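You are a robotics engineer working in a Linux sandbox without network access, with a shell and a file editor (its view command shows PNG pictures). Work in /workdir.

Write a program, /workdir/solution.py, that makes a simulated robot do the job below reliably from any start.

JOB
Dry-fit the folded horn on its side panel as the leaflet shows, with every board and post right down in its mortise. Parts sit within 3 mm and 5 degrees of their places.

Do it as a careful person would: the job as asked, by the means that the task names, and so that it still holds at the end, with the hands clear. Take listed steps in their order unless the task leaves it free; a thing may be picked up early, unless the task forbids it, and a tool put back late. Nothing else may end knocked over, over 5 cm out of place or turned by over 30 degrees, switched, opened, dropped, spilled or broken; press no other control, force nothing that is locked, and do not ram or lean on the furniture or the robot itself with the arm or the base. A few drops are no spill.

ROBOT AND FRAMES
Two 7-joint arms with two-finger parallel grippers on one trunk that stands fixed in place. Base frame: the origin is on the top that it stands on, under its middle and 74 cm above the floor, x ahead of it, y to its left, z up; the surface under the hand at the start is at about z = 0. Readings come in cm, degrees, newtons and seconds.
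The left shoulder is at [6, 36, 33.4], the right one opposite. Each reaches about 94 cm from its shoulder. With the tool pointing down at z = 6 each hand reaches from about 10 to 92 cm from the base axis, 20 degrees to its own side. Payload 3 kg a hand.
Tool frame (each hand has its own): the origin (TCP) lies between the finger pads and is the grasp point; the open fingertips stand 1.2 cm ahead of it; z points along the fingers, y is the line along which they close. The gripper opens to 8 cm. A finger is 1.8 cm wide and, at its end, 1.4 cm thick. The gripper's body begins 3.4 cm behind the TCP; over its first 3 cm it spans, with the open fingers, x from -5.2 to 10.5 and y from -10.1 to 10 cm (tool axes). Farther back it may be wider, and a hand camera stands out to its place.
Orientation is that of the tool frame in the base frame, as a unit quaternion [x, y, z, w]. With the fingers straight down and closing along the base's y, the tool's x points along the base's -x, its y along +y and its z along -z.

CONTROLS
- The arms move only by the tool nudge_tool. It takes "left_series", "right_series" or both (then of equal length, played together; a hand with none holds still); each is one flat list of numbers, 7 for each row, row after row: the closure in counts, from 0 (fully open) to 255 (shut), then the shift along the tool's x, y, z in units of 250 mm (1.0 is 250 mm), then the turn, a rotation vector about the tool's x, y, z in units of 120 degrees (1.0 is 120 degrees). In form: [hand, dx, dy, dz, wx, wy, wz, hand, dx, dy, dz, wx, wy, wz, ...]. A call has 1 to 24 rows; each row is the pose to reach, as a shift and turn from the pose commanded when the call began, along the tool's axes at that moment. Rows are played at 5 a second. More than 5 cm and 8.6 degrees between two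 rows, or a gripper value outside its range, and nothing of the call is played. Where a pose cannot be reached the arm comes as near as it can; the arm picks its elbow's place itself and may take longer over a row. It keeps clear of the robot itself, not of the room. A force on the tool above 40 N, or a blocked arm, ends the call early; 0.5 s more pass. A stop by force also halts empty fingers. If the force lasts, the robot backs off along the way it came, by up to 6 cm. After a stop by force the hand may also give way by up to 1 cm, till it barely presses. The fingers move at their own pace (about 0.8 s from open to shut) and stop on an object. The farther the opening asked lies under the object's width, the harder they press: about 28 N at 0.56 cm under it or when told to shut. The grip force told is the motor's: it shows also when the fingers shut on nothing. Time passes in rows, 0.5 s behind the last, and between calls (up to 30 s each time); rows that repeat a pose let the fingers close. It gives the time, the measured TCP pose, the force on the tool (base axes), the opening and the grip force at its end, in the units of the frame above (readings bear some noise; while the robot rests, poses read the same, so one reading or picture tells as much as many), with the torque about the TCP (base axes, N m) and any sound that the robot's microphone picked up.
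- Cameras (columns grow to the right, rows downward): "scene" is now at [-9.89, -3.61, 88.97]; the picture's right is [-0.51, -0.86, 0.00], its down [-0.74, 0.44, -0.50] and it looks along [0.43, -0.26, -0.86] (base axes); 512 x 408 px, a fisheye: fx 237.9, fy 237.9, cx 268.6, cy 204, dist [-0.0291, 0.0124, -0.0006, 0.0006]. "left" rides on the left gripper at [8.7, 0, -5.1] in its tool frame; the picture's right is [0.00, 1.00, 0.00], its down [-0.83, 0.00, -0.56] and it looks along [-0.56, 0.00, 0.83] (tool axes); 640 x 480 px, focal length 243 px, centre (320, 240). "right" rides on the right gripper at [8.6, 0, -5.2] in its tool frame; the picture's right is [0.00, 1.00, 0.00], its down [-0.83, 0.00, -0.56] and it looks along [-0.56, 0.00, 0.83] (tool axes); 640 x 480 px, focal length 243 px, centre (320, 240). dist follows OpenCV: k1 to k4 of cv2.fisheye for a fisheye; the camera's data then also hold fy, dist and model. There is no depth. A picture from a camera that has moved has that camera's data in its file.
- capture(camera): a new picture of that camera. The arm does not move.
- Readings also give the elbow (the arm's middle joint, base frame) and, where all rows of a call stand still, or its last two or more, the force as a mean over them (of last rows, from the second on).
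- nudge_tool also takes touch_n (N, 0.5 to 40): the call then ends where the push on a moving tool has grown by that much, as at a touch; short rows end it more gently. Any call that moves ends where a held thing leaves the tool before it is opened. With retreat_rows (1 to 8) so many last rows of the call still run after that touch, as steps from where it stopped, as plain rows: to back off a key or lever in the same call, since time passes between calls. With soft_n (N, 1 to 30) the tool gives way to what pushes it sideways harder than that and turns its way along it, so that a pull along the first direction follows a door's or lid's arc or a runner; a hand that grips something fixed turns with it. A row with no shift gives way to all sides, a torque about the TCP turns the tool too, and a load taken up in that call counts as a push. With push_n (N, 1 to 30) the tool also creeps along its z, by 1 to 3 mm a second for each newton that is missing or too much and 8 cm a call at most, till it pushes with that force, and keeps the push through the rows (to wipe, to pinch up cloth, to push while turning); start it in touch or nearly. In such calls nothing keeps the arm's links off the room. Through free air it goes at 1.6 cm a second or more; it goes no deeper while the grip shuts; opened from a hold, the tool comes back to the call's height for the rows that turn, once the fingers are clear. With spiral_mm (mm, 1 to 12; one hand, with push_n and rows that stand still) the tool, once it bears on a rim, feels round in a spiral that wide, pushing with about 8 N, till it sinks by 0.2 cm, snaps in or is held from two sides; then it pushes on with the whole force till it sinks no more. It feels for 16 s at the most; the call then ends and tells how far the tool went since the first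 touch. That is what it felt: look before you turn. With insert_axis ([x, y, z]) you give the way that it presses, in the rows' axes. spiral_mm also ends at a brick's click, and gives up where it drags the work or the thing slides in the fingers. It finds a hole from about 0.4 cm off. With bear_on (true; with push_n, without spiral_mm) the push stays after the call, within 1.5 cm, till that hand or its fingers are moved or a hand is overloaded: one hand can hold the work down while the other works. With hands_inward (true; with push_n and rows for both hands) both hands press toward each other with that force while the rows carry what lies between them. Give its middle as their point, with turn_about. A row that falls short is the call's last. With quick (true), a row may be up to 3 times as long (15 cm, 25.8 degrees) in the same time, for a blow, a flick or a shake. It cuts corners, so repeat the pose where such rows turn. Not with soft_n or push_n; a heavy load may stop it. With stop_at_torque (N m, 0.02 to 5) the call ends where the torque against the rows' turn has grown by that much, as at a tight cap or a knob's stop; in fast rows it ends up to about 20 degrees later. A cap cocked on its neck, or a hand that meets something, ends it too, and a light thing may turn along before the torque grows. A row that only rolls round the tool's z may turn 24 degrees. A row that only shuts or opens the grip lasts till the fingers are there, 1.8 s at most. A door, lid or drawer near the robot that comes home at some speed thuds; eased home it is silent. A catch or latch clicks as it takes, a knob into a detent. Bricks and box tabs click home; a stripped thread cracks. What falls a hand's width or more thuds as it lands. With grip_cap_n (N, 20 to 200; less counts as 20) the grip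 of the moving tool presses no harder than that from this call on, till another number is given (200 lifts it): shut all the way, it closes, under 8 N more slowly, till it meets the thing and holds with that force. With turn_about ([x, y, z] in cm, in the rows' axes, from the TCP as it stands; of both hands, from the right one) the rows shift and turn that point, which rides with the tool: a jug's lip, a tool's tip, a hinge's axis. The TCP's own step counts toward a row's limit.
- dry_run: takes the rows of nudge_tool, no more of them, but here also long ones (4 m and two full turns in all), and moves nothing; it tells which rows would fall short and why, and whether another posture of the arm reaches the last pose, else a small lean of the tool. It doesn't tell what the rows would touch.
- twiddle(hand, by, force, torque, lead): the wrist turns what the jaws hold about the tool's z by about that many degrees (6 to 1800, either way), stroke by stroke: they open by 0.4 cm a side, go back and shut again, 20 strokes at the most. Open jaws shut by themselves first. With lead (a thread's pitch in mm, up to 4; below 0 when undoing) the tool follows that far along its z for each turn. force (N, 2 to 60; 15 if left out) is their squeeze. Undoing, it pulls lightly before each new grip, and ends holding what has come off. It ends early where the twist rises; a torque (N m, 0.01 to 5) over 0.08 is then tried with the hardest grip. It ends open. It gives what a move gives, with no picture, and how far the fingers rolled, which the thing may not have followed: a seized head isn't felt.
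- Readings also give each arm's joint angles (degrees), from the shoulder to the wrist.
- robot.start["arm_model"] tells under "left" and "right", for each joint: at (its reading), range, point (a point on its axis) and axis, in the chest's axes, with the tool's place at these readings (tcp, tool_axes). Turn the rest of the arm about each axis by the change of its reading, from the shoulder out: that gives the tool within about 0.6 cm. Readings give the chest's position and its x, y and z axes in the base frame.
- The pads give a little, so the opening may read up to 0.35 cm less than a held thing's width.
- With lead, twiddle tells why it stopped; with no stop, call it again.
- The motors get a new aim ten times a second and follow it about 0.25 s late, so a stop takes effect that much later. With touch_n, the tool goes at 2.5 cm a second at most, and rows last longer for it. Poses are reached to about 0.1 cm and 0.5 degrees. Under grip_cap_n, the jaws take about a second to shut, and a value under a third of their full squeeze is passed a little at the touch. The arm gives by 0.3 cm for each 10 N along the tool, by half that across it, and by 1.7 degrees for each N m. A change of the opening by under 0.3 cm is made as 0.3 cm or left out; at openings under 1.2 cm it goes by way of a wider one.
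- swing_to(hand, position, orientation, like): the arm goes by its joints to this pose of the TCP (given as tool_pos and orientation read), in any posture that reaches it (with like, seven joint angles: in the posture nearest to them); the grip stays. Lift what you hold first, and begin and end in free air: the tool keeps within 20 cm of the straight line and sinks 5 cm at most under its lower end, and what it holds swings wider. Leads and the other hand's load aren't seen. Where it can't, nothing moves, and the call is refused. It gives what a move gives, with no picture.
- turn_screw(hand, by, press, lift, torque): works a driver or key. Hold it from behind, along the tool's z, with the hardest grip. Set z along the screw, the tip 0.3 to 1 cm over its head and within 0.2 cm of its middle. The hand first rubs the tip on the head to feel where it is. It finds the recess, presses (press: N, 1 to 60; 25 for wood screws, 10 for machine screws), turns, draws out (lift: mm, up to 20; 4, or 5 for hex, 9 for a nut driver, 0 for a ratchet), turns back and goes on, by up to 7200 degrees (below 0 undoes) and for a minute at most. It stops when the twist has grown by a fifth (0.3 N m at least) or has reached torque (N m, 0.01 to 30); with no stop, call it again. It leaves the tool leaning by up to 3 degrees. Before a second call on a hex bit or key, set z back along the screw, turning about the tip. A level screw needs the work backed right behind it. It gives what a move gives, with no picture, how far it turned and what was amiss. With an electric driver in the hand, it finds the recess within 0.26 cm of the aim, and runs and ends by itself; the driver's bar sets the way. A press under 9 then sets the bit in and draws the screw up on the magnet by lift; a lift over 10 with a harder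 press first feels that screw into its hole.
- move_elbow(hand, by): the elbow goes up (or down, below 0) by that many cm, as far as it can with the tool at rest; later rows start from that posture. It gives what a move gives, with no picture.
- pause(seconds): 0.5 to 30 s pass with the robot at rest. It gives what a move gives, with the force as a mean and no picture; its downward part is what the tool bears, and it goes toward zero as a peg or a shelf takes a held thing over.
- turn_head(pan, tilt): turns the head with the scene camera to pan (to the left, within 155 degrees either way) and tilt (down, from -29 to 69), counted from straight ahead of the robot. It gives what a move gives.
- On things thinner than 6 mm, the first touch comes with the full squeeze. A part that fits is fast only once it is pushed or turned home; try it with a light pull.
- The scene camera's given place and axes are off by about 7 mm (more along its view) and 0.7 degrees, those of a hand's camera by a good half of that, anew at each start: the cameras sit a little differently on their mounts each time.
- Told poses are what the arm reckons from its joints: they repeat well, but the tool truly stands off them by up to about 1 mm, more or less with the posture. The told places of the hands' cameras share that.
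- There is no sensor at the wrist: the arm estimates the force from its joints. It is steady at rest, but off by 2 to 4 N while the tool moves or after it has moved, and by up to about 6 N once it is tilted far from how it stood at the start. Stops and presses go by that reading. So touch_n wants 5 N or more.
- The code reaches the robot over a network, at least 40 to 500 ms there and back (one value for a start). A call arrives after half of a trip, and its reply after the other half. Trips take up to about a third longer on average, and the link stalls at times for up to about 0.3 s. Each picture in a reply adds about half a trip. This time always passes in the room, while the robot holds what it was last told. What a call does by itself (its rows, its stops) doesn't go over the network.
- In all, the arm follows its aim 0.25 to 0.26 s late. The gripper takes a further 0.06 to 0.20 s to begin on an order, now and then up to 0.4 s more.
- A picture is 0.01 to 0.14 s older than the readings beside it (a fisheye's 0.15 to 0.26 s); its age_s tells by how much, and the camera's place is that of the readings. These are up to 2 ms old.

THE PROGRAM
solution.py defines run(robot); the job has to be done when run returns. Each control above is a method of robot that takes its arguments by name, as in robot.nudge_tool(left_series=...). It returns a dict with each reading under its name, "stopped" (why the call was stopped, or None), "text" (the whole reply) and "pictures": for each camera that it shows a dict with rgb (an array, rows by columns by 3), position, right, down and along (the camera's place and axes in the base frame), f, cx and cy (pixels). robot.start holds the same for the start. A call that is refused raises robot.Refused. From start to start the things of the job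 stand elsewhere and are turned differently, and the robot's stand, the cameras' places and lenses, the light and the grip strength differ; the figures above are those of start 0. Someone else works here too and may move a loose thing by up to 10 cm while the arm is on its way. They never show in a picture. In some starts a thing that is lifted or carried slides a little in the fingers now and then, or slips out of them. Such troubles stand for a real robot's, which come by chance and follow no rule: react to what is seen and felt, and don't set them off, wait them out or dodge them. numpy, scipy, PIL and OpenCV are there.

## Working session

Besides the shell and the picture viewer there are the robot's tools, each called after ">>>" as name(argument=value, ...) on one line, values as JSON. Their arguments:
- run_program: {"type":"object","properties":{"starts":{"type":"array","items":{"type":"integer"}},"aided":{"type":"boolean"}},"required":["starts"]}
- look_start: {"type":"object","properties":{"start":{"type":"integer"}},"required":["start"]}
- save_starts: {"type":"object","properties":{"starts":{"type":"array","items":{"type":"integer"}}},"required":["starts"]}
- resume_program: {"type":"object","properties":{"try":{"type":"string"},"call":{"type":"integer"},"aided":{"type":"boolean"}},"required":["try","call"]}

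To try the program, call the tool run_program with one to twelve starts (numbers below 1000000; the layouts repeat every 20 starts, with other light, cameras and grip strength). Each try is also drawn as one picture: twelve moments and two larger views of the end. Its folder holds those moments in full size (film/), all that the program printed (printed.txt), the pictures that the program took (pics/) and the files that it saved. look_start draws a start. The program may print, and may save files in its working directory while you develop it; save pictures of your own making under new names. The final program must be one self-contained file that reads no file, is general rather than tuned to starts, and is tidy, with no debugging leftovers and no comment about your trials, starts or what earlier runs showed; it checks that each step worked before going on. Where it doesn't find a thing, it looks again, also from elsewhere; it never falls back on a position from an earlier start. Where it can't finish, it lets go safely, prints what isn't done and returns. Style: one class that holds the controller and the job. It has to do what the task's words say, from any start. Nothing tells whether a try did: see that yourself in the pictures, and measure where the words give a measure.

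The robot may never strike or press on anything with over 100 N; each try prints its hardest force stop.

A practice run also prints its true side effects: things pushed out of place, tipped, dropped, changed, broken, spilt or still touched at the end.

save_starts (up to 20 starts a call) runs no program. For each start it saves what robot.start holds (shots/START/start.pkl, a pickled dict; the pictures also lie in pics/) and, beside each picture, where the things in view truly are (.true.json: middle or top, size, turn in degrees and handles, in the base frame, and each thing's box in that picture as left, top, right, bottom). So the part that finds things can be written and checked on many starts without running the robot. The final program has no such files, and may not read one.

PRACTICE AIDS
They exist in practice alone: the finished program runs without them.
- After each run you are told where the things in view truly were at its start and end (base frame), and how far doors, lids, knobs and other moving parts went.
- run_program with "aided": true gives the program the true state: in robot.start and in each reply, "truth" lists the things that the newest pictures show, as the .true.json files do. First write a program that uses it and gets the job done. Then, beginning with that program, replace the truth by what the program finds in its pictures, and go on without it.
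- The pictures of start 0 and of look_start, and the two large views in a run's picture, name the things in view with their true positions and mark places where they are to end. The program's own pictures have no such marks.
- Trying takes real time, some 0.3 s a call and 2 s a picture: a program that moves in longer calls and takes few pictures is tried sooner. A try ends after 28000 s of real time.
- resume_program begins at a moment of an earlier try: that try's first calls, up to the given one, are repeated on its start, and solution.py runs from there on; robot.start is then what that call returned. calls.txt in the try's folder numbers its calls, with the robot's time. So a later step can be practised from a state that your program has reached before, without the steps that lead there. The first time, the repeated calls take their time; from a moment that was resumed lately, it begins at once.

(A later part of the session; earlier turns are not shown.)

View /workdir/pics/a.png

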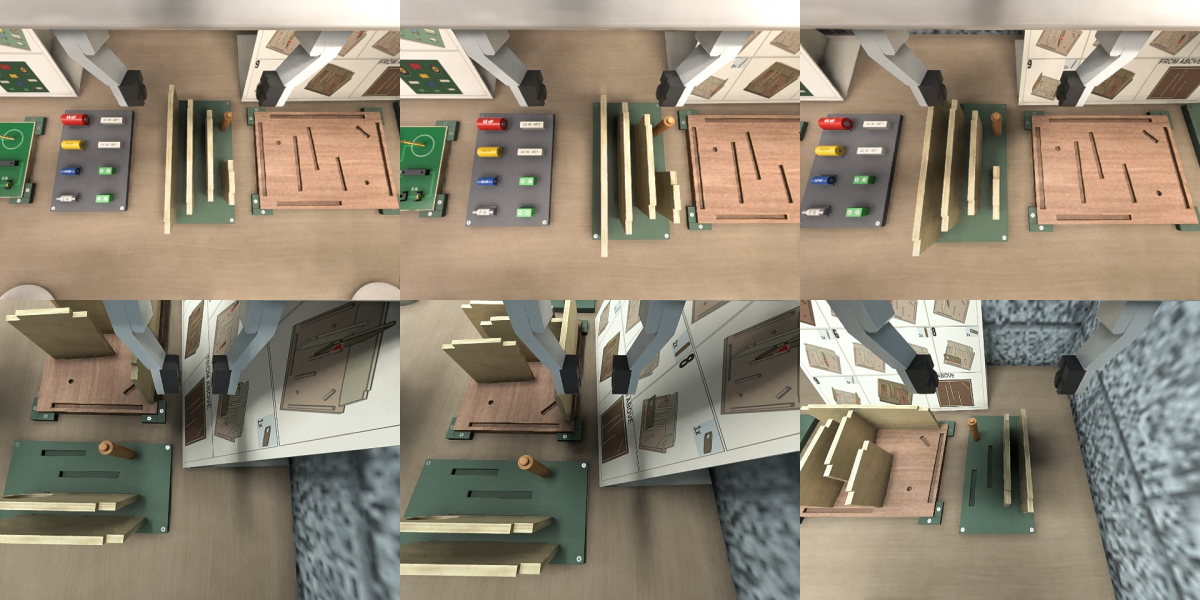

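```bash
cd /workdir; wc -l dev/sol.py; sed -n 1,420p dev/sol.py
```

```text
976 dev/sol.py
"""Dry-fit the folded horn: set eight boards and two posts into the mortises of the side panel.

Lengths are in cm and angles in degrees; poses are 4 x 4 matrices. The panel's frame lies in the
middle of its top, x toward the spine's mortise. A part's frame lies in the middle of its foot,
x along the board (toward the baffle's opening) and z up.
"""
import functools
import itertools
from collections import Counter
from types import SimpleNamespace

import cv2
import numpy as np
from numpy.linalg import inv, norm
from scipy.optimize import least_squares
from scipy.spatial.transform import Rotation

PANEL_SIZE = (22.0, 30.0, 1.5)
HEIGHT, THICKNESS, TENON, SHOULDER = 8.7, 0.9, 0.6, 2.0
POST_RADIUS, PIN_RADIUS = 0.9, 0.475
BAFFLE_HOLE = (5.4, 2.4)
RACK_FLOOR = -0.9
FLOORS = (-PANEL_SIZE[2], RACK_FLOOR, RACK_FLOOR + TENON, 0.0)
LENGTHS = {"spine": 26.6, "long divider": 16.4, "medium divider": 14.0, "short divider": 11.5,
           "deflector": 7.6, "post": 0.0, "baffle": 18.0, "end board": 20.6}
# The leaflet's steps in their order: the part, its mortise on the panel (x, y, turn), and the
# side step (x, y) that keeps it off its neighbours on the way down.
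STEPS = (
    ("spine", (9.85, 0.0, 90.0), (0.0, 0.0)),
    ("long divider", (-1.11, 5.95, 0.0), (0.0, 0.0)),
    ("medium divider", (2.26, 2.10, 5.0), (-0.7, 0.0)),
    ("short divider", (-3.52, -3.57, 5.0), (0.0, 0.0)),
    ("deflector", (6.10, -10.10, 45.0), (-0.7, 0.0)),
    ("post", (3.5, 9.9, 0.0), (0.0, 0.0)),
    ("post", (-5.5, -9.0, 0.0), (0.0, 0.0)),
    ("baffle", (-9.85, 4.32, 90.0), (-0.7, 0.0)),
    ("end board", (0.0, 13.85, 0.0), (0.0, 0.7)),
    ("end board", (0.0, -13.85, 0.0), (0.0, -0.7)),
)

HANDS = ("right", "left")
SQUARE = np.array([(-1, -1, 0), (1, -1, 0), (1, 1, 0), (-1, 1, 0)])
DOWN = np.diag([-1.0, 1.0, -1.0, 1.0])
GRIPPER = np.array([(0, -10, -3.4), (0, 10, -3.4), (10.5, 0, -3.4), (-5.2, 0, -3.4)])
UNDERSIDE = np.array([(x, y, -3.4) for x in np.arange(-5.2, 10.5, 0.4) for y in np.arange(-10.2, 10.3, 0.6)
                      if abs(x) < 2.5 or abs(y) < 2.0])
FINGERS = np.array([(x, share * back, z) for x in (-1.1, 0, 1.1) for share in (-1, -0.65, -0.3, 0.3, 0.65, 1)
                    for z, back in ((1.2, 1.4), (-0.45, 1.7), (-1.3, 2.05), (-2.1, 2.4), (-2.6, 2.4))])
PARK_AZIMUTH = {"right": 0.0, "left": 40.0}
PARK_RADIUS, PARK_HEIGHT = 40.0, {"right": 62.0, "left": 40.0}
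GRIP_DEPTHS = (2.7, 2.3, 1.9, 1.5)
FINGER_GAPS = (0.6, 0.4, 0.22)
CARRY_HEIGHT = 19.5
SLIDE_ROOM = 3.6
FULL_OPENING = 8.0
# Where the tool looks down from (ahead, aside, height, tilt): three stations for a first look, and three for a second.
STATIONS = (((2, 0, 25, 25), (4, 6, 22, 25), (2, -6, 22, 20)), ((-3, 0, 27, 10), (7, 4, 26, 25), (-2, -4, 24, 15)))
# Offsets (along, across) at which a tenon is tried in its mortise, one after the other.
TRIALS = ((0, 0), (0.2, 0), (-0.2, 0), (0.4, 0), (-0.4, 0), (0, 0.3), (0, -0.3), (0.6, 0), (-0.6, 0))


class Unfinished(Exception):
    """The job cannot be brought to its end."""


class Astray(Exception):
    """A part is not where it was taken to be."""


def frame(x=0.0, y=0.0, z=0.0, yaw=0.0, pitch=0.0, roll=0.0):
    pose = np.eye(4)
    pose[:3, :3] = Rotation.from_euler("ZYX", [yaw, pitch, roll], degrees=True).as_matrix()
    pose[:3, 3] = x, y, z
    return pose


def numbers(pose):
    """The inverse of frame()."""
    return np.r_[pose[:3, 3], Rotation.from_matrix(pose[:3, :3]).as_euler("ZYX", degrees=True)]


def twist(pose):
    return np.r_[pose[:3, 3], Rotation.from_matrix(pose[:3, :3]).as_rotvec(degrees=True)]


def apply(pose, points):
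    return np.asarray(points, float) @ pose[:3, :3].T + pose[:3, 3]


def raised(pose, by):
    return frame(z=by) @ pose


def at_height(pose, z):
    return raised(pose, z - pose[2, 3])


class HornFitter:
    def __init__(self, robot):
        self.robot = robot
        self.reading = robot.start
        self.aim = {hand: self.tool(hand) for hand in HANDS}
        self.opening = dict.fromkeys(HANDS, FULL_OPENING)
        self.parked = dict.fromkeys(HANDS, False)
        self.mount = {hand: inv(self.tool(hand)) @ self.told_pose(robot.start["pictures"][hand]) for hand in HANDS}
        self.panel = {}
        self.parts, self.free_slots, self.step = [], [], 0
        self.load = None
        self.arms = {}
        for hand in HANDS:
            model = robot.start["arm_model"][hand]
            chest = np.array(robot.start["chest position"])
            home = np.eye(4)
            home[:3, :3], home[:3, 3] = np.transpose(model["tool_axes"]), chest + model["tcp"]
            axes = np.array(model["axis"])
            self.arms[hand] = SimpleNamespace(
                at=np.array(model["at"]), limits=np.array(model["range"]), home=home,
                points=chest + model["point"], axes=axes / norm(axes, axis=1)[:, None],
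                shoulder=(chest + model["point"][0])[:2], sense=np.sign(axes[0, 2]))

    # ---------------------------------------------------------------- reach

    def forward(self, hand, joints):
        """The tool's pose, and each joint's point and axis."""
        arm = self.arms[hand]
        turns = Rotation.from_rotvec(arm.axes * np.radians(joints - arm.at)[:, None]).as_matrix()
        chain, points, axes = np.eye(4), [], []
        for turn, point, axis in zip(turns, arm.points, arm.axes):
            points.append(apply(chain, point))
            axes.append(chain[:3, :3] @ axis)
            link = np.eye(4)
            link[:3, :3], link[:3, 3] = turn, point - turn @ point
            chain = chain @ link
        return chain @ arm.home, np.array(points), np.array(axes)

    def polar(self, hand, position):
        dx, dy = position[:2] - self.arms[hand].shoulder
        return np.hypot(dx, dy), np.degrees(np.arctan2(dy, dx))

    def wrist_roll(self, hand, pose):
        """About where the last joint stands at this pose."""
        arm = self.arms[hand]
        roll = arm.sense * (self.polar(hand, pose[:3, 3])[1] - numbers(pose @ DOWN)[3])
        low = arm.limits[6].mean() - 180
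        return (roll - low) % 360 + low

    def reachable(self, hand, pose):
        """Whether the arm gets there with its elbow up, tucked in and clear of its limits."""
        arm, other = self.arms[hand], self.arms[HANDS[hand == HANDS[0]]]
        outline, wrist = apply(pose, GRIPPER)[:, :2], apply(pose, [(0, 0, -12), (0, 0, -25)])[:, :2]
        if any(norm(points - shoulder, axis=1).min() < room for points, shoulder, room in (
                (outline, arm.shoulder, 13), (outline, other.shoulder, 13), (wrist, other.shoulder, 21.5))):
            return False
        roll = self.wrist_roll(hand, pose)
        joints = np.array([arm.sense * self.polar(hand, pose[:3, 3])[1], 0, 0, 140, 0, 40, roll])
        free = [0, 1, 3, 4, 5, 6]
        for _ in range(25):
            tool, points, axes = self.forward(hand, joints)
            turn = Rotation.from_matrix(pose[:3, :3] @ tool[:3, :3].T).as_rotvec()
            error = np.r_[pose[:3, 3] - tool[:3, 3], 30 * turn]
            if norm(error) < 0.03:
                break
            jacobian = np.c_[np.cross(axes, tool[:3, 3] - points), 30 * axes].T[:, free]
            step = np.degrees(np.linalg.solve(jacobian.T @ jacobian + 0.5 * np.eye(6), jacobian.T @ error))
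            joints[free] += step * min(1, 20 / np.abs(step).max())
        else:
            return False
        low, high = arm.limits[6]
        return bool(42 < joints[3] < arm.limits[3, 1] - 2.5 and joints[5] > 8 and abs(joints[4]) < 100
                    and low + 8 < min(roll, joints[6]) and max(roll, joints[6]) < high - 8
                    and abs(points[2, 1]) < abs(arm.shoulder[1]) + 9)

    def route(self, hand, start, goal, load=None):
        """Poses from start to goal that keep off the shoulder and the leaflet, and turn the way the wrist can.

        load holds the corners of a carried part, in the tool's frame.
        """
        arm = self.arms[hand]
        a, b = numbers(start @ DOWN), numbers(goal @ DOWN)
        a[3], b[3] = self.wrist_roll(hand, start), self.wrist_roll(hand, goal)
        nearest = min(self.polar(hand, a)[0], self.polar(hand, b)[0]), max(self.polar(hand, a)[0], self.polar(hand, b)[0])
        outline = GRIPPER if load is None else np.vstack([GRIPPER, load])
        count = 1 + int(max(norm(b[:3] - a[:3]) / 2, np.abs(b[3:] - a[3:]).max() / 4))
        poses = []
        for share in np.arange(1, count) / count:
            now = a + (b - a) * share
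            radius, azimuth = self.polar(hand, now)
            wanted = min(nearest[0] + 12 * min(share, 1 - share), nearest[1], 36.0)
            now[:2] = arm.shoulder + (now[:2] - arm.shoulder) * max(1, wanted / radius)
            now[3] = azimuth - arm.sense * now[3]
            pose = frame(*now) @ DOWN
            if hand in self.panel:
                panel = self.panel[hand]
                corners = apply(inv(panel) @ pose, outline)
                excess = (corners[:, 0] - 13.5 - 0.5 * corners[:, 2]).max()
                pose[:3, 3] -= panel[:3, 0] * np.clip(excess, 0, 40 * min(share, 1 - share))
            poses.append(pose)
        return poses + [goal]

    # ---------------------------------------------------------------- motion

    def tool(self, hand):
        pose = np.eye(4)
        pose[:3, :3] = Rotation.from_quat(self.reading[hand + "_orientation"]).as_matrix()
        pose[:3, 3] = self.reading[hand + "_tool_pos"]
        return pose

    def width(self, hand):
        return self.reading[hand + "_width"]

    @staticmethod
    def rows(start, poses, step, turn=7.5):
        """Evenly spaced poses along the way from start through the given ones, `step` cm or `turn` degrees apart at most."""
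        knots = [start] + list(poses)
        legs = [twist(inv(a) @ b) for a, b in zip(knots, knots[1:])]
        ends = np.cumsum([0] + [max(norm(leg[:3]) / step, norm(leg[3:]) / turn, 1e-6) for leg in legs])
        rows = []
        for mark in np.linspace(0, ends[-1], int(np.ceil(ends[-1])) + 1)[1:]:
            index = min(np.searchsorted(ends, mark), len(legs)) - 1
            part = legs[index] * (mark - ends[index]) / (ends[index + 1] - ends[index])
            shift = frame(*part[:3])
            shift[:3, :3] = Rotation.from_rotvec(part[3:], degrees=True).as_matrix()
            rows.append(knots[index] @ shift)
        return rows

    def move(self, hand, poses, step=4.0, rest=1, **options):
        """Take the tool through the poses at `step` cm a row; tell whether it got there unhindered."""
        return self.play(hand, self.rows(self.aim[hand], poses, step) + [poses[-1]] * rest, **options)

    def play(self, hand, rows, **options):
        closure = round(255 * (1 - self.opening[hand] / FULL_OPENING))
        for first in range(0, len(rows), 23):
            batch = rows[first:first + 23]
            series = []
            for row in batch:
                change = twist(inv(self.aim[hand]) @ row)
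                series += [closure, *(change[:3] / 25).tolist(), *(change[3:] / 120).tolist()]
            self.reading = self.robot.nudge_tool(**{hand + "_series": series}, **options)
            self.aim[hand] = batch[-1]
            if self.reading["stopped"] or "out of reach" in self.reading["text"]:
                self.aim[hand] = self.tool(hand)
                return False
        return True

    def grip(self, hand, opening):
        self.opening[hand] = opening
        self.play(hand, [self.aim[hand]] * 3)

    def travel(self, hand, goal, height=0.0, load=None):
        """Go up to `height`, across and down to the goal."""
        start = self.aim[hand]
        over_start, over_goal = (at_height(pose, max(height, pose[2, 3])) for pose in (start, goal))
        return self.move(hand, [over_start] + self.route(hand, over_start, over_goal, load) + [goal])

    def park_pose(self, hand, z):
        azimuth = PARK_AZIMUTH[hand]
        return frame(*self.arms[hand].shoulder, z, azimuth) @ frame(PARK_RADIUS) @ DOWN

    def park(self, hand):
        if not self.parked[hand]:
            low = self.park_pose(hand, 34.0)
            start = at_height(self.aim[hand], max(self.aim[hand][2, 3], 22.0 if hand in self.panel else 34.0))
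            self.move(hand, [start] + self.route(hand, start, low) + [self.park_pose(hand, PARK_HEIGHT[hand])], rest=0)
            self.parked[hand] = True

    def engage(self, hand):
        """Give this hand the bench to itself."""
        self.park(HANDS[hand == HANDS[0]])
        if self.parked[hand]:
            self.move(hand, [self.park_pose(hand, 34.0)], rest=0)
            self.parked[hand] = False

    # ---------------------------------------------------------------- pictures

    def look(self, hand):
        return self.view_of(hand, self.robot.capture(camera=hand)["pictures"][hand])

    @staticmethod
    def told_pose(picture):
        pose = np.eye(4)
        axes = np.transpose([picture[key] for key in ("right", "down", "along")])
        pose[:3, :3], pose[:3, 3] = Rotation.from_matrix(axes).as_matrix(), picture["position"]
        return pose

    def view_of(self, hand, picture):
        tool = self.tool(hand)
        image = cv2.GaussianBlur(np.asarray(picture["rgb"], np.float32), (0, 0), 0.6)
        return SimpleNamespace(image=image, f=picture["f"], centre=np.array([picture["cx"], picture["cy"]]),
                               tool=tool, camera=tool @ self.mount[hand], gap=self.width(hand) / 2)

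    @staticmethod
    def project(view, camera, points):
        local = (points - camera[:3, 3]) @ camera[:3, :3]
        return view.centre + view.f * local[..., :2] / np.maximum(local[..., 2:], 1e-3)

    @staticmethod
    def blocked(eye, points, boxes):
        """Which points lie behind one of the boxes (low corner, high corner), seen from the eye."""
        rays = points - eye
        rays = np.where(np.abs(rays) < 1e-9, 1e-9, rays)
        hidden = np.zeros(points.shape[:-1], bool)
        for low, high in boxes:
            a, b = (np.array(low) - eye) / rays, (np.array(high) - eye) / rays
            enter, leave = np.minimum(a, b).max(-1), np.maximum(a, b).min(-1)
            hidden |= (enter < leave) & (enter < 1) & (leave > 0)
        return hidden

    def in_sight(self, view, camera, points, border=4):
        """Which points fall inside the picture and are not behind the gripper."""
        pixels = self.project(view, camera, points)
        size = np.array(view.image.shape[1::-1])
        inside = ((pixels > border) & (pixels < size - 1 - border)).all(-1)
        mount, gap = inv(view.tool) @ view.camera, view.gap
        boxes = [((-2.4, -10.5, -12), (2.4, 10.5, -3.7))]
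        for near, far, low, high in ((gap + 0.06, gap + 1.7, -1.2, 1.35), (gap + 0.5, gap + 3.3, -4.5, -0.3)):
            boxes += [((-1.15, near, low), (1.15, far, high)), ((-1.15, -far, low), (1.15, -near, high))]
        return inside & ~self.blocked(mount[:3, 3], apply(mount @ inv(camera), points), boxes)

    def flatten(self, view, plane, half, pitch):
        """The picture as it falls on a plane, `half` cm to each side at `pitch` cm a pixel, and where it is valid."""
        xs, ys = (np.arange(-reach, reach + pitch / 2, pitch) for reach in half)
        points = np.stack([*np.meshgrid(xs, ys), np.zeros((len(ys), len(xs)))], -1)
        camera = inv(plane) @ view.camera
        pixels = self.project(view, camera, points).astype(np.float32)
        image = cv2.remap(view.image, pixels, None, cv2.INTER_LINEAR, borderMode=cv2.BORDER_REPLICATE)
        return image, self.in_sight(view, camera, points)

    def trace(self, view, camera, edges, reach):
        """Find the model's edges in the picture, up to `reach` pixels from where they are expected.

        A row of edges is a point, the edge's direction and, where known, the way from light to dark.
        """
        edges = edges[self.in_sight(view, camera, edges[:, :3])]
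        points = edges[:, :3]
        if not len(points):
            return points, points[:, :2], points[:, :2], np.zeros(0, bool)
        pixels = self.project(view, camera, points)
        along = self.project(view, camera, points + 0.01 * edges[:, 3:6]) - pixels
        along /= np.maximum(norm(along, axis=1), 1e-9)[:, None]
        across = along[:, ::-1] * (1, -1)
        darkward = np.sign(((self.project(view, camera, points + 0.01 * edges[:, 6:]) - pixels) * across).sum(1))
        offsets = np.arange(-reach - 1, reach + 1.01, 0.5)
        samples = pixels[:, None] + across[:, None] * offsets[:, None]
        profile = sum(cv2.remap(view.image, (samples + side * along[:, None]).astype(np.float32), None,
                                cv2.INTER_CUBIC, borderMode=cv2.BORDER_REPLICATE) for side in (-1, 0, 1)) / 3
        slope = profile[:, 2:] - profile[:, :-2]
        score = np.where(darkward[:, None] == 0, norm(slope, axis=2) / np.sqrt(3), -darkward[:, None] * slope.mean(2))
        index = np.arange(len(points))
        best = 1 + (score[:, 1:-1] * np.exp(-0.25 * (offsets[2:-2] / reach) ** 2)).argmax(1)
        before, peak, after = (score[index, best + k] for k in (-1, 0, 1))
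        shift = offsets[best + 1] + 0.25 * np.clip((before - after) / np.minimum(before - 2 * peak + after, -1e-6), -1, 1)
        found = (peak >= before) & (peak >= after) & (peak > 1.5 + 0.02 * profile.mean((1, 2)))
        return points, pixels + across * shift[:, None], across, found

    def fit(self, views, cameras, model, spread, reaches, start=None):
        """Adjust parameters till the model's edges lie on the pictures' edges.

        cameras(parameters) gives each view's camera in the model's frame, model(eye) the edges seen from
        there, and spread how far each parameter may plausibly be from zero. Returns the parameters and the
        share of the edges that was found in place.
        """
        spread = np.array(spread, float)
        scaled = np.zeros(len(spread)) if start is None else start / spread

        def misses(scaled):
            return [((self.project(view, camera, points) - pixels) * across).sum(1)[found]
                    for view, camera, (points, pixels, across, found) in zip(views, cameras(scaled * spread), traces)]

        def residuals(scaled):
            errors = np.concatenate(misses(scaled)) / softness
            return np.r_[np.sign(errors) * np.sqrt(np.log1p(errors ** 2)), scaled]

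        for reach in reaches:
            softness = max(0.4, reach / 5)
            traces = [self.trace(view, camera, model(camera[:3, 3]), reach)
                      for view, camera in zip(views, cameras(scaled * spread))]
            scaled = least_squares(residuals, scaled, method="lm", max_nfev=15 * len(spread)).x
        expected = sum(len(trace[0]) for trace in traces)
        return scaled * spread, (np.abs(np.concatenate(misses(scaled))) < 0.8).sum() / max(expected, 40)

    @staticmethod
    def line(a, b, spacing, darkward=(0, 0, 0), inset=0.15):
        a, b = np.array(a, float), np.array(b, float)
        length = norm(b - a)
        shares = np.linspace(inset / length, 1 - inset / length, max(3, int(length / spacing)))
        return np.c_[a + shares[:, None] * (b - a), np.tile(np.r_[(b - a) / length, darkward], (len(shares), 1))]

    @staticmethod
    def circle(x, y, z, radius, count, darkward=0):
        angles = np.arange(count) * 2 * np.pi / count
        outward = np.c_[np.cos(angles), np.sin(angles), 0 * angles]
        return np.c_[(x, y, z) + radius * outward, np.cross((0, 0, 1), outward), darkward * outward]

    # ---------------------------------------------------------------- the panel

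    @staticmethod
    def mortise_corners(name, place, slack=0.025):
        half = LENGTHS[name] / 2 - SHOULDER + slack, THICKNESS / 2 + slack, 0
        return apply(frame(*place[:2], 0, place[2]), SQUARE * half)

    def panel_edges(self, eye):
        """Where each mortise's lit chamfer meets its wall, the foot of that wall, and the panel's outline."""
        rims = []
        for name, place, _ in STEPS:
            if name == "post":
                rims.append(self.circle(*place[:2], 0, PIN_RADIUS + 0.02, 12, -1))
                continue
            corners = self.mortise_corners(name, place, 0.02)
            for a, b in zip(corners, np.roll(corners, -1, 0)):
                rims.append(self.line(a, b, 0.4, np.cross((0, 0, 1), (b - a) / norm(b - a)), 0.25))
        rims = np.vstack(rims)
        rims[:, 2] = -0.08
        sight = eye - rims[:, :3]
        facing = (sight * rims[:, 6:]).sum(1) / sight[:, 2]
        feet = rims[(facing > 0.012 * eye[2] + 0.15) & (facing < 1.0)]
        feet[:, 2], feet[:, 6:] = -0.58, -feet[:, 6:]
        corners = SQUARE * PANEL_SIZE / 2
        outline = [self.line(a, b, 0.5, inset=3.5) for a, b in zip(corners, np.roll(corners, -1, 0))
                   if np.cross(b - a, eye - a)[2] > 0]
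        return np.vstack([rims[facing > -0.6], feet] + outline)
```

```bash
cd /workdir; sed -n 420,700p dev/sol.py
```

```text
        return np.vstack([rims[facing > -0.6], feet] + outline)

    def match_panel(self, view, guess, reach, turns, lifts=(0.0,), pitch=0.25):
        """The pose near the guess at which the panel best fits the picture's red patch and dark lines, and how well."""
        half = int(20 / pitch)

        def drawing(outlines, turn):
            canvas = np.zeros((2 * half + 1, 2 * half + 1), np.uint8)
            for corners in outlines:
                pixels = apply(frame(yaw=turn), corners)[:, :2] / pitch + half
                cv2.fillConvexPoly(canvas, np.round(pixels * 16).astype(np.int32), 255, cv2.LINE_AA, 4)
            return cv2.GaussianBlur(canvas.astype(np.float32), (0, 0), 0.25 / pitch)

        mortises = [self.mortise_corners(name, place) for name, place, _ in STEPS if name != "post"]
        patterns = {turn: (drawing(mortises, turn), drawing([SQUARE * PANEL_SIZE / 2], turn)) for turn in turns}
        best = -1.0, guess
        for lift in lifts:
            plane = guess @ frame(z=lift)
            image, valid = self.flatten(view, plane, (reach + half * pitch,) * 2, pitch)
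            image = np.log(image + 8)
            size = 2 * int(1.0 / pitch) + 1
            dark = cv2.morphologyEx(image.mean(2), cv2.MORPH_BLACKHAT, np.ones((size, size), np.uint8))
            dark = np.clip(dark, 0, 0.4) * valid
            dark -= cv2.GaussianBlur(dark, (0, 0), 1.5 / pitch)
            red = image[..., 0] - image[..., 1]
            red = np.clip(red - np.median(red[valid]), -0.03, 0.2) * valid
            grain = np.random.default_rng(0).normal(0, 0.01, dark.shape)
            for turn, pair in patterns.items():
                scores = sum(cv2.matchTemplate(np.float32(cue + grain), pattern, cv2.TM_CCOEFF_NORMED)
                             for cue, pattern in zip((dark, red), pair))
                _, score, _, (column, row) = cv2.minMaxLoc(scores)
                if score > best[0]:
                    best = score, plane @ frame(column * pitch - reach, row * pitch - reach, 0, turn)
        return best

    def find_panel(self):
        """A rough pose of the panel, from high above the bench."""
        bench = frame(40.0, 0.0, PANEL_SIZE[2])
        for hand, ahead, yaw in (("right", 0, 20), ("left", 0, -60), ("right", 12, 20), ("left", 12, -60), ("right", 6, 0)):
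            self.engage(hand)
            side = self.arms[hand].shoulder
            self.travel(hand, frame(side[0] + 37 + ahead, side[1], 44, yaw, 15) @ DOWN)
            view = self.look(hand)
            score, panel = self.match_panel(view, bench, 48, range(0, 360, 4), pitch=0.4)
            if score > 0.8:
                return self.match_panel(view, panel, 2, np.arange(-3, 3.1, 1.0))[1]
        raise Unfinished("the side panel was not found")

    def viewpoint(self, hand, x, y, z, yaw, tilt):
        """The reachable tool pose nearest to this one over the panel, or None."""
        pose = self.panel[hand] @ frame(x, y, z, yaw, tilt) @ DOWN
        radius, azimuth = self.polar(hand, pose[:3, 3])
        outward = frame(yaw=azimuth)[:3, 0] * (1 if radius < 50 else -1)
        for shift in range(12):
            shifted = frame(*outward * shift) @ pose
            if self.reachable(hand, shifted):
                return shifted
        return None

    def calibrate(self, hand, rough):
        """Find how this hand's camera sits on its mount, and where this arm has to go to meet the panel."""
        self.engage(hand)
        self.panel[hand] = rough
        self.opening[hand] = FULL_OPENING
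        ahead = self.polar(hand, rough[:3, 3])[1] - numbers(rough)[3]
        views, cameras = [], []
        for turn, tilt, forward, aside, z in ((0, 0, -3, -5, 18), (0, 25, 4, 5, 16), (-75, 5, -3, 0, 18), (-35, 20, 3, -4, 17),
                                              (75, 5, -3, 0, 18), (35, 20, 3, 4, 17), (0, 10, 0, 0, 20), (50, 0, -4, 0, 21)):
            if len(views) >= 5:
                break
            x, y, _ = apply(frame(yaw=ahead + turn), (forward, aside, 0))
            pose = self.viewpoint(hand, x, y, z, ahead + turn, tilt)
            if pose is not None and self.travel(hand, pose):
                view = self.look(hand)
                camera = self.camera_over_panel(view, rough)
                if camera is not None:
                    views.append(view)
                    cameras.append(camera)
        if len(views) < 3 or not self.solve_mount(hand, views, cameras):
            raise Unfinished(f"the {hand} camera did not get a good look at the mortises")

    def camera_over_panel(self, view, rough):
        """The camera's pose in the panel's frame, from one close picture."""
        _, panel = self.match_panel(view, rough, 4, (-1.5, 0.0, 1.5), np.arange(-2.5, 2.6, 0.5), 0.2)
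        camera = inv(panel) @ view.camera
        change, share = self.fit([view], lambda p: [frame(*p) @ camera], self.panel_edges, (0.5,) * 3 + (1,) * 3, (6, 4, 2))
        return frame(*change) @ camera if share > 0.5 else None

    def solve_mount(self, hand, views, cameras):
        rough = self.panel[hand]

        def predicted(p):
            return [inv(rough @ frame(*p[6:])) @ view.camera @ frame(*p[:6]) for view in views]

        def mismatch(p):
            return np.concatenate([twist(inv(a) @ b) * (1, 1, 1, 0.3, 0.3, 0.3) for a, b in zip(predicted(p), cameras)])

        start = least_squares(mismatch, np.zeros(10), loss="soft_l1", f_scale=0.1).x
        p, share = self.fit(views, predicted, self.panel_edges, (1.0,) * 10, (3, 2), start)
        self.mount[hand], self.panel[hand] = self.mount[hand] @ frame(*p[:6]), rough @ frame(*p[6:])
        self.note("calibration", hand, p[:6], numbers(self.panel[hand]), share, len(views))
        return share > 0.5

    def note(self, *items):
        pass

    # ---------------------------------------------------------------- the parts

    @staticmethod
    def solids(name, margin):
        """Boxes that fill a part, grown by the margin."""
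        if name == "post":
            body, tenon = np.full(2, POST_RADIUS * 0.72), np.full(2, PIN_RADIUS * 0.72)
        else:
            body = np.array([LENGTHS[name], THICKNESS]) / 2
            tenon = body - (SHOULDER, 0)
        return [(np.r_[-half, low] - margin, np.r_[half, HEIGHT - low] + margin) for half, low in ((body, TENON), (tenon, 0))]

    def part_edges(self, name, eye, others=()):
        """A part's edges that show from the eye; others holds (name, pose in this part's frame) of what may hide them."""
        shoulder = HEIGHT - TENON
        if name == "post":
            bearing = np.arctan2(eye[1], eye[0]) + np.array([-1, 1]) * np.arccos(min(1, POST_RADIUS / norm(eye[:2])))
            flanks = POST_RADIUS * np.c_[np.cos(bearing), np.sin(bearing)]
            foot = self.circle(0, 0, TENON, POST_RADIUS, 48)
            edges = [self.circle(0, 0, HEIGHT - 0.03, PIN_RADIUS, 24), self.circle(0, 0, shoulder - 0.02, POST_RADIUS, 48),
                     foot[foot[:, :2] @ eye[:2] > POST_RADIUS ** 2]]
            if norm(eye[:2]) > 2 * POST_RADIUS:
                edges += [self.line((*flank, TENON), (*flank, shoulder), 0.2) for flank in flanks]
        else:
            end, side, edges = LENGTHS[name] / 2, THICKNESS / 2, []
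            step = end - SHOULDER
            for y in (-side, side):
                edges.append(self.line((-step, y, HEIGHT - 0.04), (step, y, HEIGHT - 0.04), 0.25))
            for way in (-1, 1):
                edges += [self.line((way * step, y, shoulder - 0.04), (way * end, y, shoulder - 0.04), 0.25) for y in (-side, side)]
                edges += [self.line((way * x, -side, z), (way * x, side, z), 0.06) for x, z in ((step, HEIGHT - 0.02), (end, shoulder - 0.02))]
                edges += [self.line((way * end, y, TENON), (way * end, y, shoulder), 0.4) for y in (-side, side)
                          if (way * eye[0] > end) != (eye[1] / y > 1)]
        edges = np.vstack(edges)
        hidden = self.blocked(eye, edges[:, :3], self.solids(name, -0.06))
        for other, pose in others:
            hidden |= self.blocked(apply(inv(pose), eye), apply(inv(pose), edges[:, :3]), self.solids(other, 0.1))
        return edges[~hidden]

    def locate(self, part, views, hand, spread=(0.3, 0.3, 0.05, 1.0), reaches=(5, 3, 2)):
        """A standing part's pose by its edges in these views, and the share of them that was found."""
        others = [(other.name, inv(part.pose) @ other.pose) for other in self.parts
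                  if other is not part and norm(other.pose[:2, 3] - part.pose[:2, 3]) < 18]

        def cameras(p):
            return [inv(self.panel[hand] @ part.pose @ frame(*p)) @ view.camera for view in views]

        change, share = self.fit(views, cameras, lambda eye: self.part_edges(part.name, eye, others), spread, reaches)
        return part.pose @ frame(*change), share

    def candidates(self, hand, views, x, y):
        """Places around (x, y) where a part may stand: bright bars and orange spots that all views show at the tops' height."""
        half, pitch = np.array([20.0, 14.0]), 0.12
        bars, spots = [], []
        for view in views:
            image, valid = self.flatten(view, self.panel[hand] @ frame(x, y, RACK_FLOOR + HEIGHT - 0.4), half, pitch)
            image = np.log(image + 8)
            bar = cv2.morphologyEx(image[..., :2].mean(2), cv2.MORPH_TOPHAT, cv2.getStructuringElement(cv2.MORPH_ELLIPSE, (15, 15)))
            spot = image[..., 0] - image[..., 2]
            bars.append(np.where(valid, bar, np.inf))
            spots.append(np.where(valid, spot - np.median(spot[valid]), np.inf))
        for cues, threshold in ((bars, 0.1), (spots, 0.22)):
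            mask = (np.min(cues, 0) > threshold) & (np.isfinite(cues).sum(0) > 1)
            mask = cv2.morphologyEx(mask.astype(np.uint8), cv2.MORPH_OPEN, np.ones((3, 3), np.uint8))
            for contour in cv2.findContours(mask, cv2.RETR_EXTERNAL, cv2.CHAIN_APPROX_NONE)[0]:
                points = contour[:, 0] * pitch - half + (x, y)
                axes = np.linalg.svd(points - points.mean(0), full_matrices=False)[2]
                low, high = (points @ axes.T).min(0), (points @ axes.T).max(0)
                (length, width), middle = high - low, (low + high) / 2 @ axes
                pose = frame(*middle, RACK_FLOOR, np.degrees(np.arctan2(axes[0, 1], axes[0, 0])))
                if cues is spots and length < 3.5 and width > 1.2:
                    yield SimpleNamespace(name="post", pose=frame(*middle, RACK_FLOOR))
                for name, full in LENGTHS.items():
                    if cues is bars and name != "post" and width < 1.6 and -1.0 < full - length < 4.5:
                        for shift in {0.0, round((full - length) / 2, 1), round((length - full) / 2, 1)}:
                            yield SimpleNamespace(name=name, pose=pose @ frame(shift))

    def look_around(self, hand, x, y, stations):
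        views = []
        for forward, aside, z, tilt in stations:
            pose = self.viewpoint(hand, x + forward, y + aside, z, 0, tilt)
            if pose is not None and self.travel(hand, pose):
                views.append(self.look(hand))
        return views

    def missing(self):
        return Counter(step[0] for step in STEPS) - Counter(part.name for part in self.parts)

    def survey(self, hand, x, y, stations):
        """Add the missing parts that stand around (x, y) to the known ones."""
        self.engage(hand)
        self.opening[hand] = FULL_OPENING
        views = self.look_around(hand, x, y, stations)
        found = []
        for part in self.candidates(hand, views, x, y) if len(views) > 1 else ():
            if part.name in self.missing():
                part.pose, part.share = self.locate(part, views, hand, (0.3, 0.3, 0.3, 1.0))
                found.append(part)
        for part in sorted(found, key=lambda part: -part.share):
            outline = apply(part.pose, self.corners(part.name) * (1, 1, 0) + (0, 0, HEIGHT / 2))
            if (part.share > 0.4 and part.name in self.missing()
                    and not any(self.touches(outline, other.name, other.pose, 0.2) for other in self.parts)):
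                floor = min(FLOORS, key=lambda floor: abs(floor - part.pose[2, 3]))
                self.parts.append(SimpleNamespace(name=part.name, pose=at_height(part.pose, floor), seated=False, faced=False))
                self.note("found", part.name, numbers(part.pose), part.share)

    def survey_rack(self, hand, stations):
        side = np.sign(self.arms[hand].shoulder[1] - self.panel[hand][1, 3])
        self.survey(hand, 0.0, side * (PANEL_SIZE[1] / 2 + 13), stations)

    def inspect(self, part, hand, turn, spread=(0.3, 0.3, 0.05, 1.0)):
        """Look at a standing part from above, with both its ends in the picture; again from elsewhere if that shows too little."""
        pose, share = part.pose, 0.0
        for tilts, aside in (((25, 20, 15, 10, 0), 0.0), ((15, 25, 0), 3.0), ((15, 25, 0), -3.0)):
            tools = (at_height(self.panel[hand] @ part.pose @ frame(0, aside) @ self.grasp_pose(turn, offset, tilt), CARRY_HEIGHT)
                     for offset in (0, 2, -2, 4, -4) for tilt in tilts)
            tool = next((tool for tool in tools if self.reachable(hand, tool)), None)
            if tool is not None and self.travel(hand, tool):
                pose, share = self.locate(part, [self.look(hand)], hand, spread)
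                self.note("inspect", part.name, hand, numbers(inv(part.pose) @ pose), share)
                if share > (0.4 if part.name == "post" else 0.5):
                    return pose
        raise Astray(part)

    def face_baffle(self, part):
        """Turn the baffle's frame toward its opening, as a look at its face shows it."""
        hand = min(HANDS, key=lambda hand: self.polar(hand, (self.panel[hand] @ part.pose)[:3, 3])[0])
        self.engage(hand)
        self.opening[hand] = FULL_OPENING
        x, y, _, yaw = numbers(part.pose)[:4]
        inward = np.sign(-part.pose[:2, 1] @ (x, y))
        for turn, distance, z in ((90, 5, 17), (60, 5, 17), (120, 5, 17), (90, 8, 20), (30, 7, 18), (150, 7, 18)):
            pose = self.viewpoint(hand, *apply(part.pose, (0, inward * distance, 0))[:2], z, yaw - inward * turn, 0)
            if pose is None or not self.travel(hand, pose):
                continue
            view, patterns = self.look(hand), []
            for end in (BAFFLE_HOLE[0], -BAFFLE_HOLE[0]):
                face = self.panel[hand] @ part.pose @ frame(end, inward * THICKNESS / 2, HEIGHT / 2, roll=90)
                image, valid = self.flatten(view, face, (BAFFLE_HOLE[1],) * 2, 0.1)
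                image = np.log(image + 8)
                detail = cv2.GaussianBlur(image, (0, 0), 2) - cv2.GaussianBlur(image, (0, 0), 8)
                patterns.append(np.abs(detail).mean() if valid.all() else np.nan)
            self.note("baffle", patterns)
            if np.max(patterns) > 2 * np.min(patterns):
                part.pose, part.faced = part.pose @ frame(yaw=180 * np.argmax(patterns)), True
                return
        raise Unfinished("the baffle's opening was not seen")

    def in_hand(self, name, view, expected, spread, drops=()):
        """How a carried part appears in the tool's frame, and the share of its edges that was found."""
        pinch = frame(*inv(expected)[:3, 3])

        def slid(p):
            return expected @ pinch @ frame(*p) @ inv(pinch)

        def cameras(p):
            return [inv(view.tool @ slid(p)) @ view.camera]

        def match(drop):
            camera = cameras((0, 0, drop))[0]
            edges = self.part_edges(name, camera[:3, 3])
            points, pixels, _, found = self.trace(view, camera, edges[edges[:, 2] > HEIGHT - TENON - 0.1], 4)
            return found.sum() / max(len(points), 10) - 0.1 * norm(pixels - self.project(view, camera, points), axis=1).mean()

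        fits = [self.fit([view], cameras, lambda eye: self.part_edges(name, eye), spread, (5, 3, 2), np.array([0, 0, drop, 0, 0]))
                for drop in [0.0] + sorted(drops, key=match)[-3:]]
        change, share = max(fits, key=lambda fit: fit[1] + 0.05 * (fit is fits[0]))
        self.note("in hand", change, share)
        return slid(change), share

    # ---------------------------------------------------------------- planning

    @staticmethod
    def grasp_pose(turn, offset=0.0, tilt=0.0, depth=0.0):
        """The tool in a part's frame: `offset` from the middle toward the camera's side, which `tilt` raises."""
```

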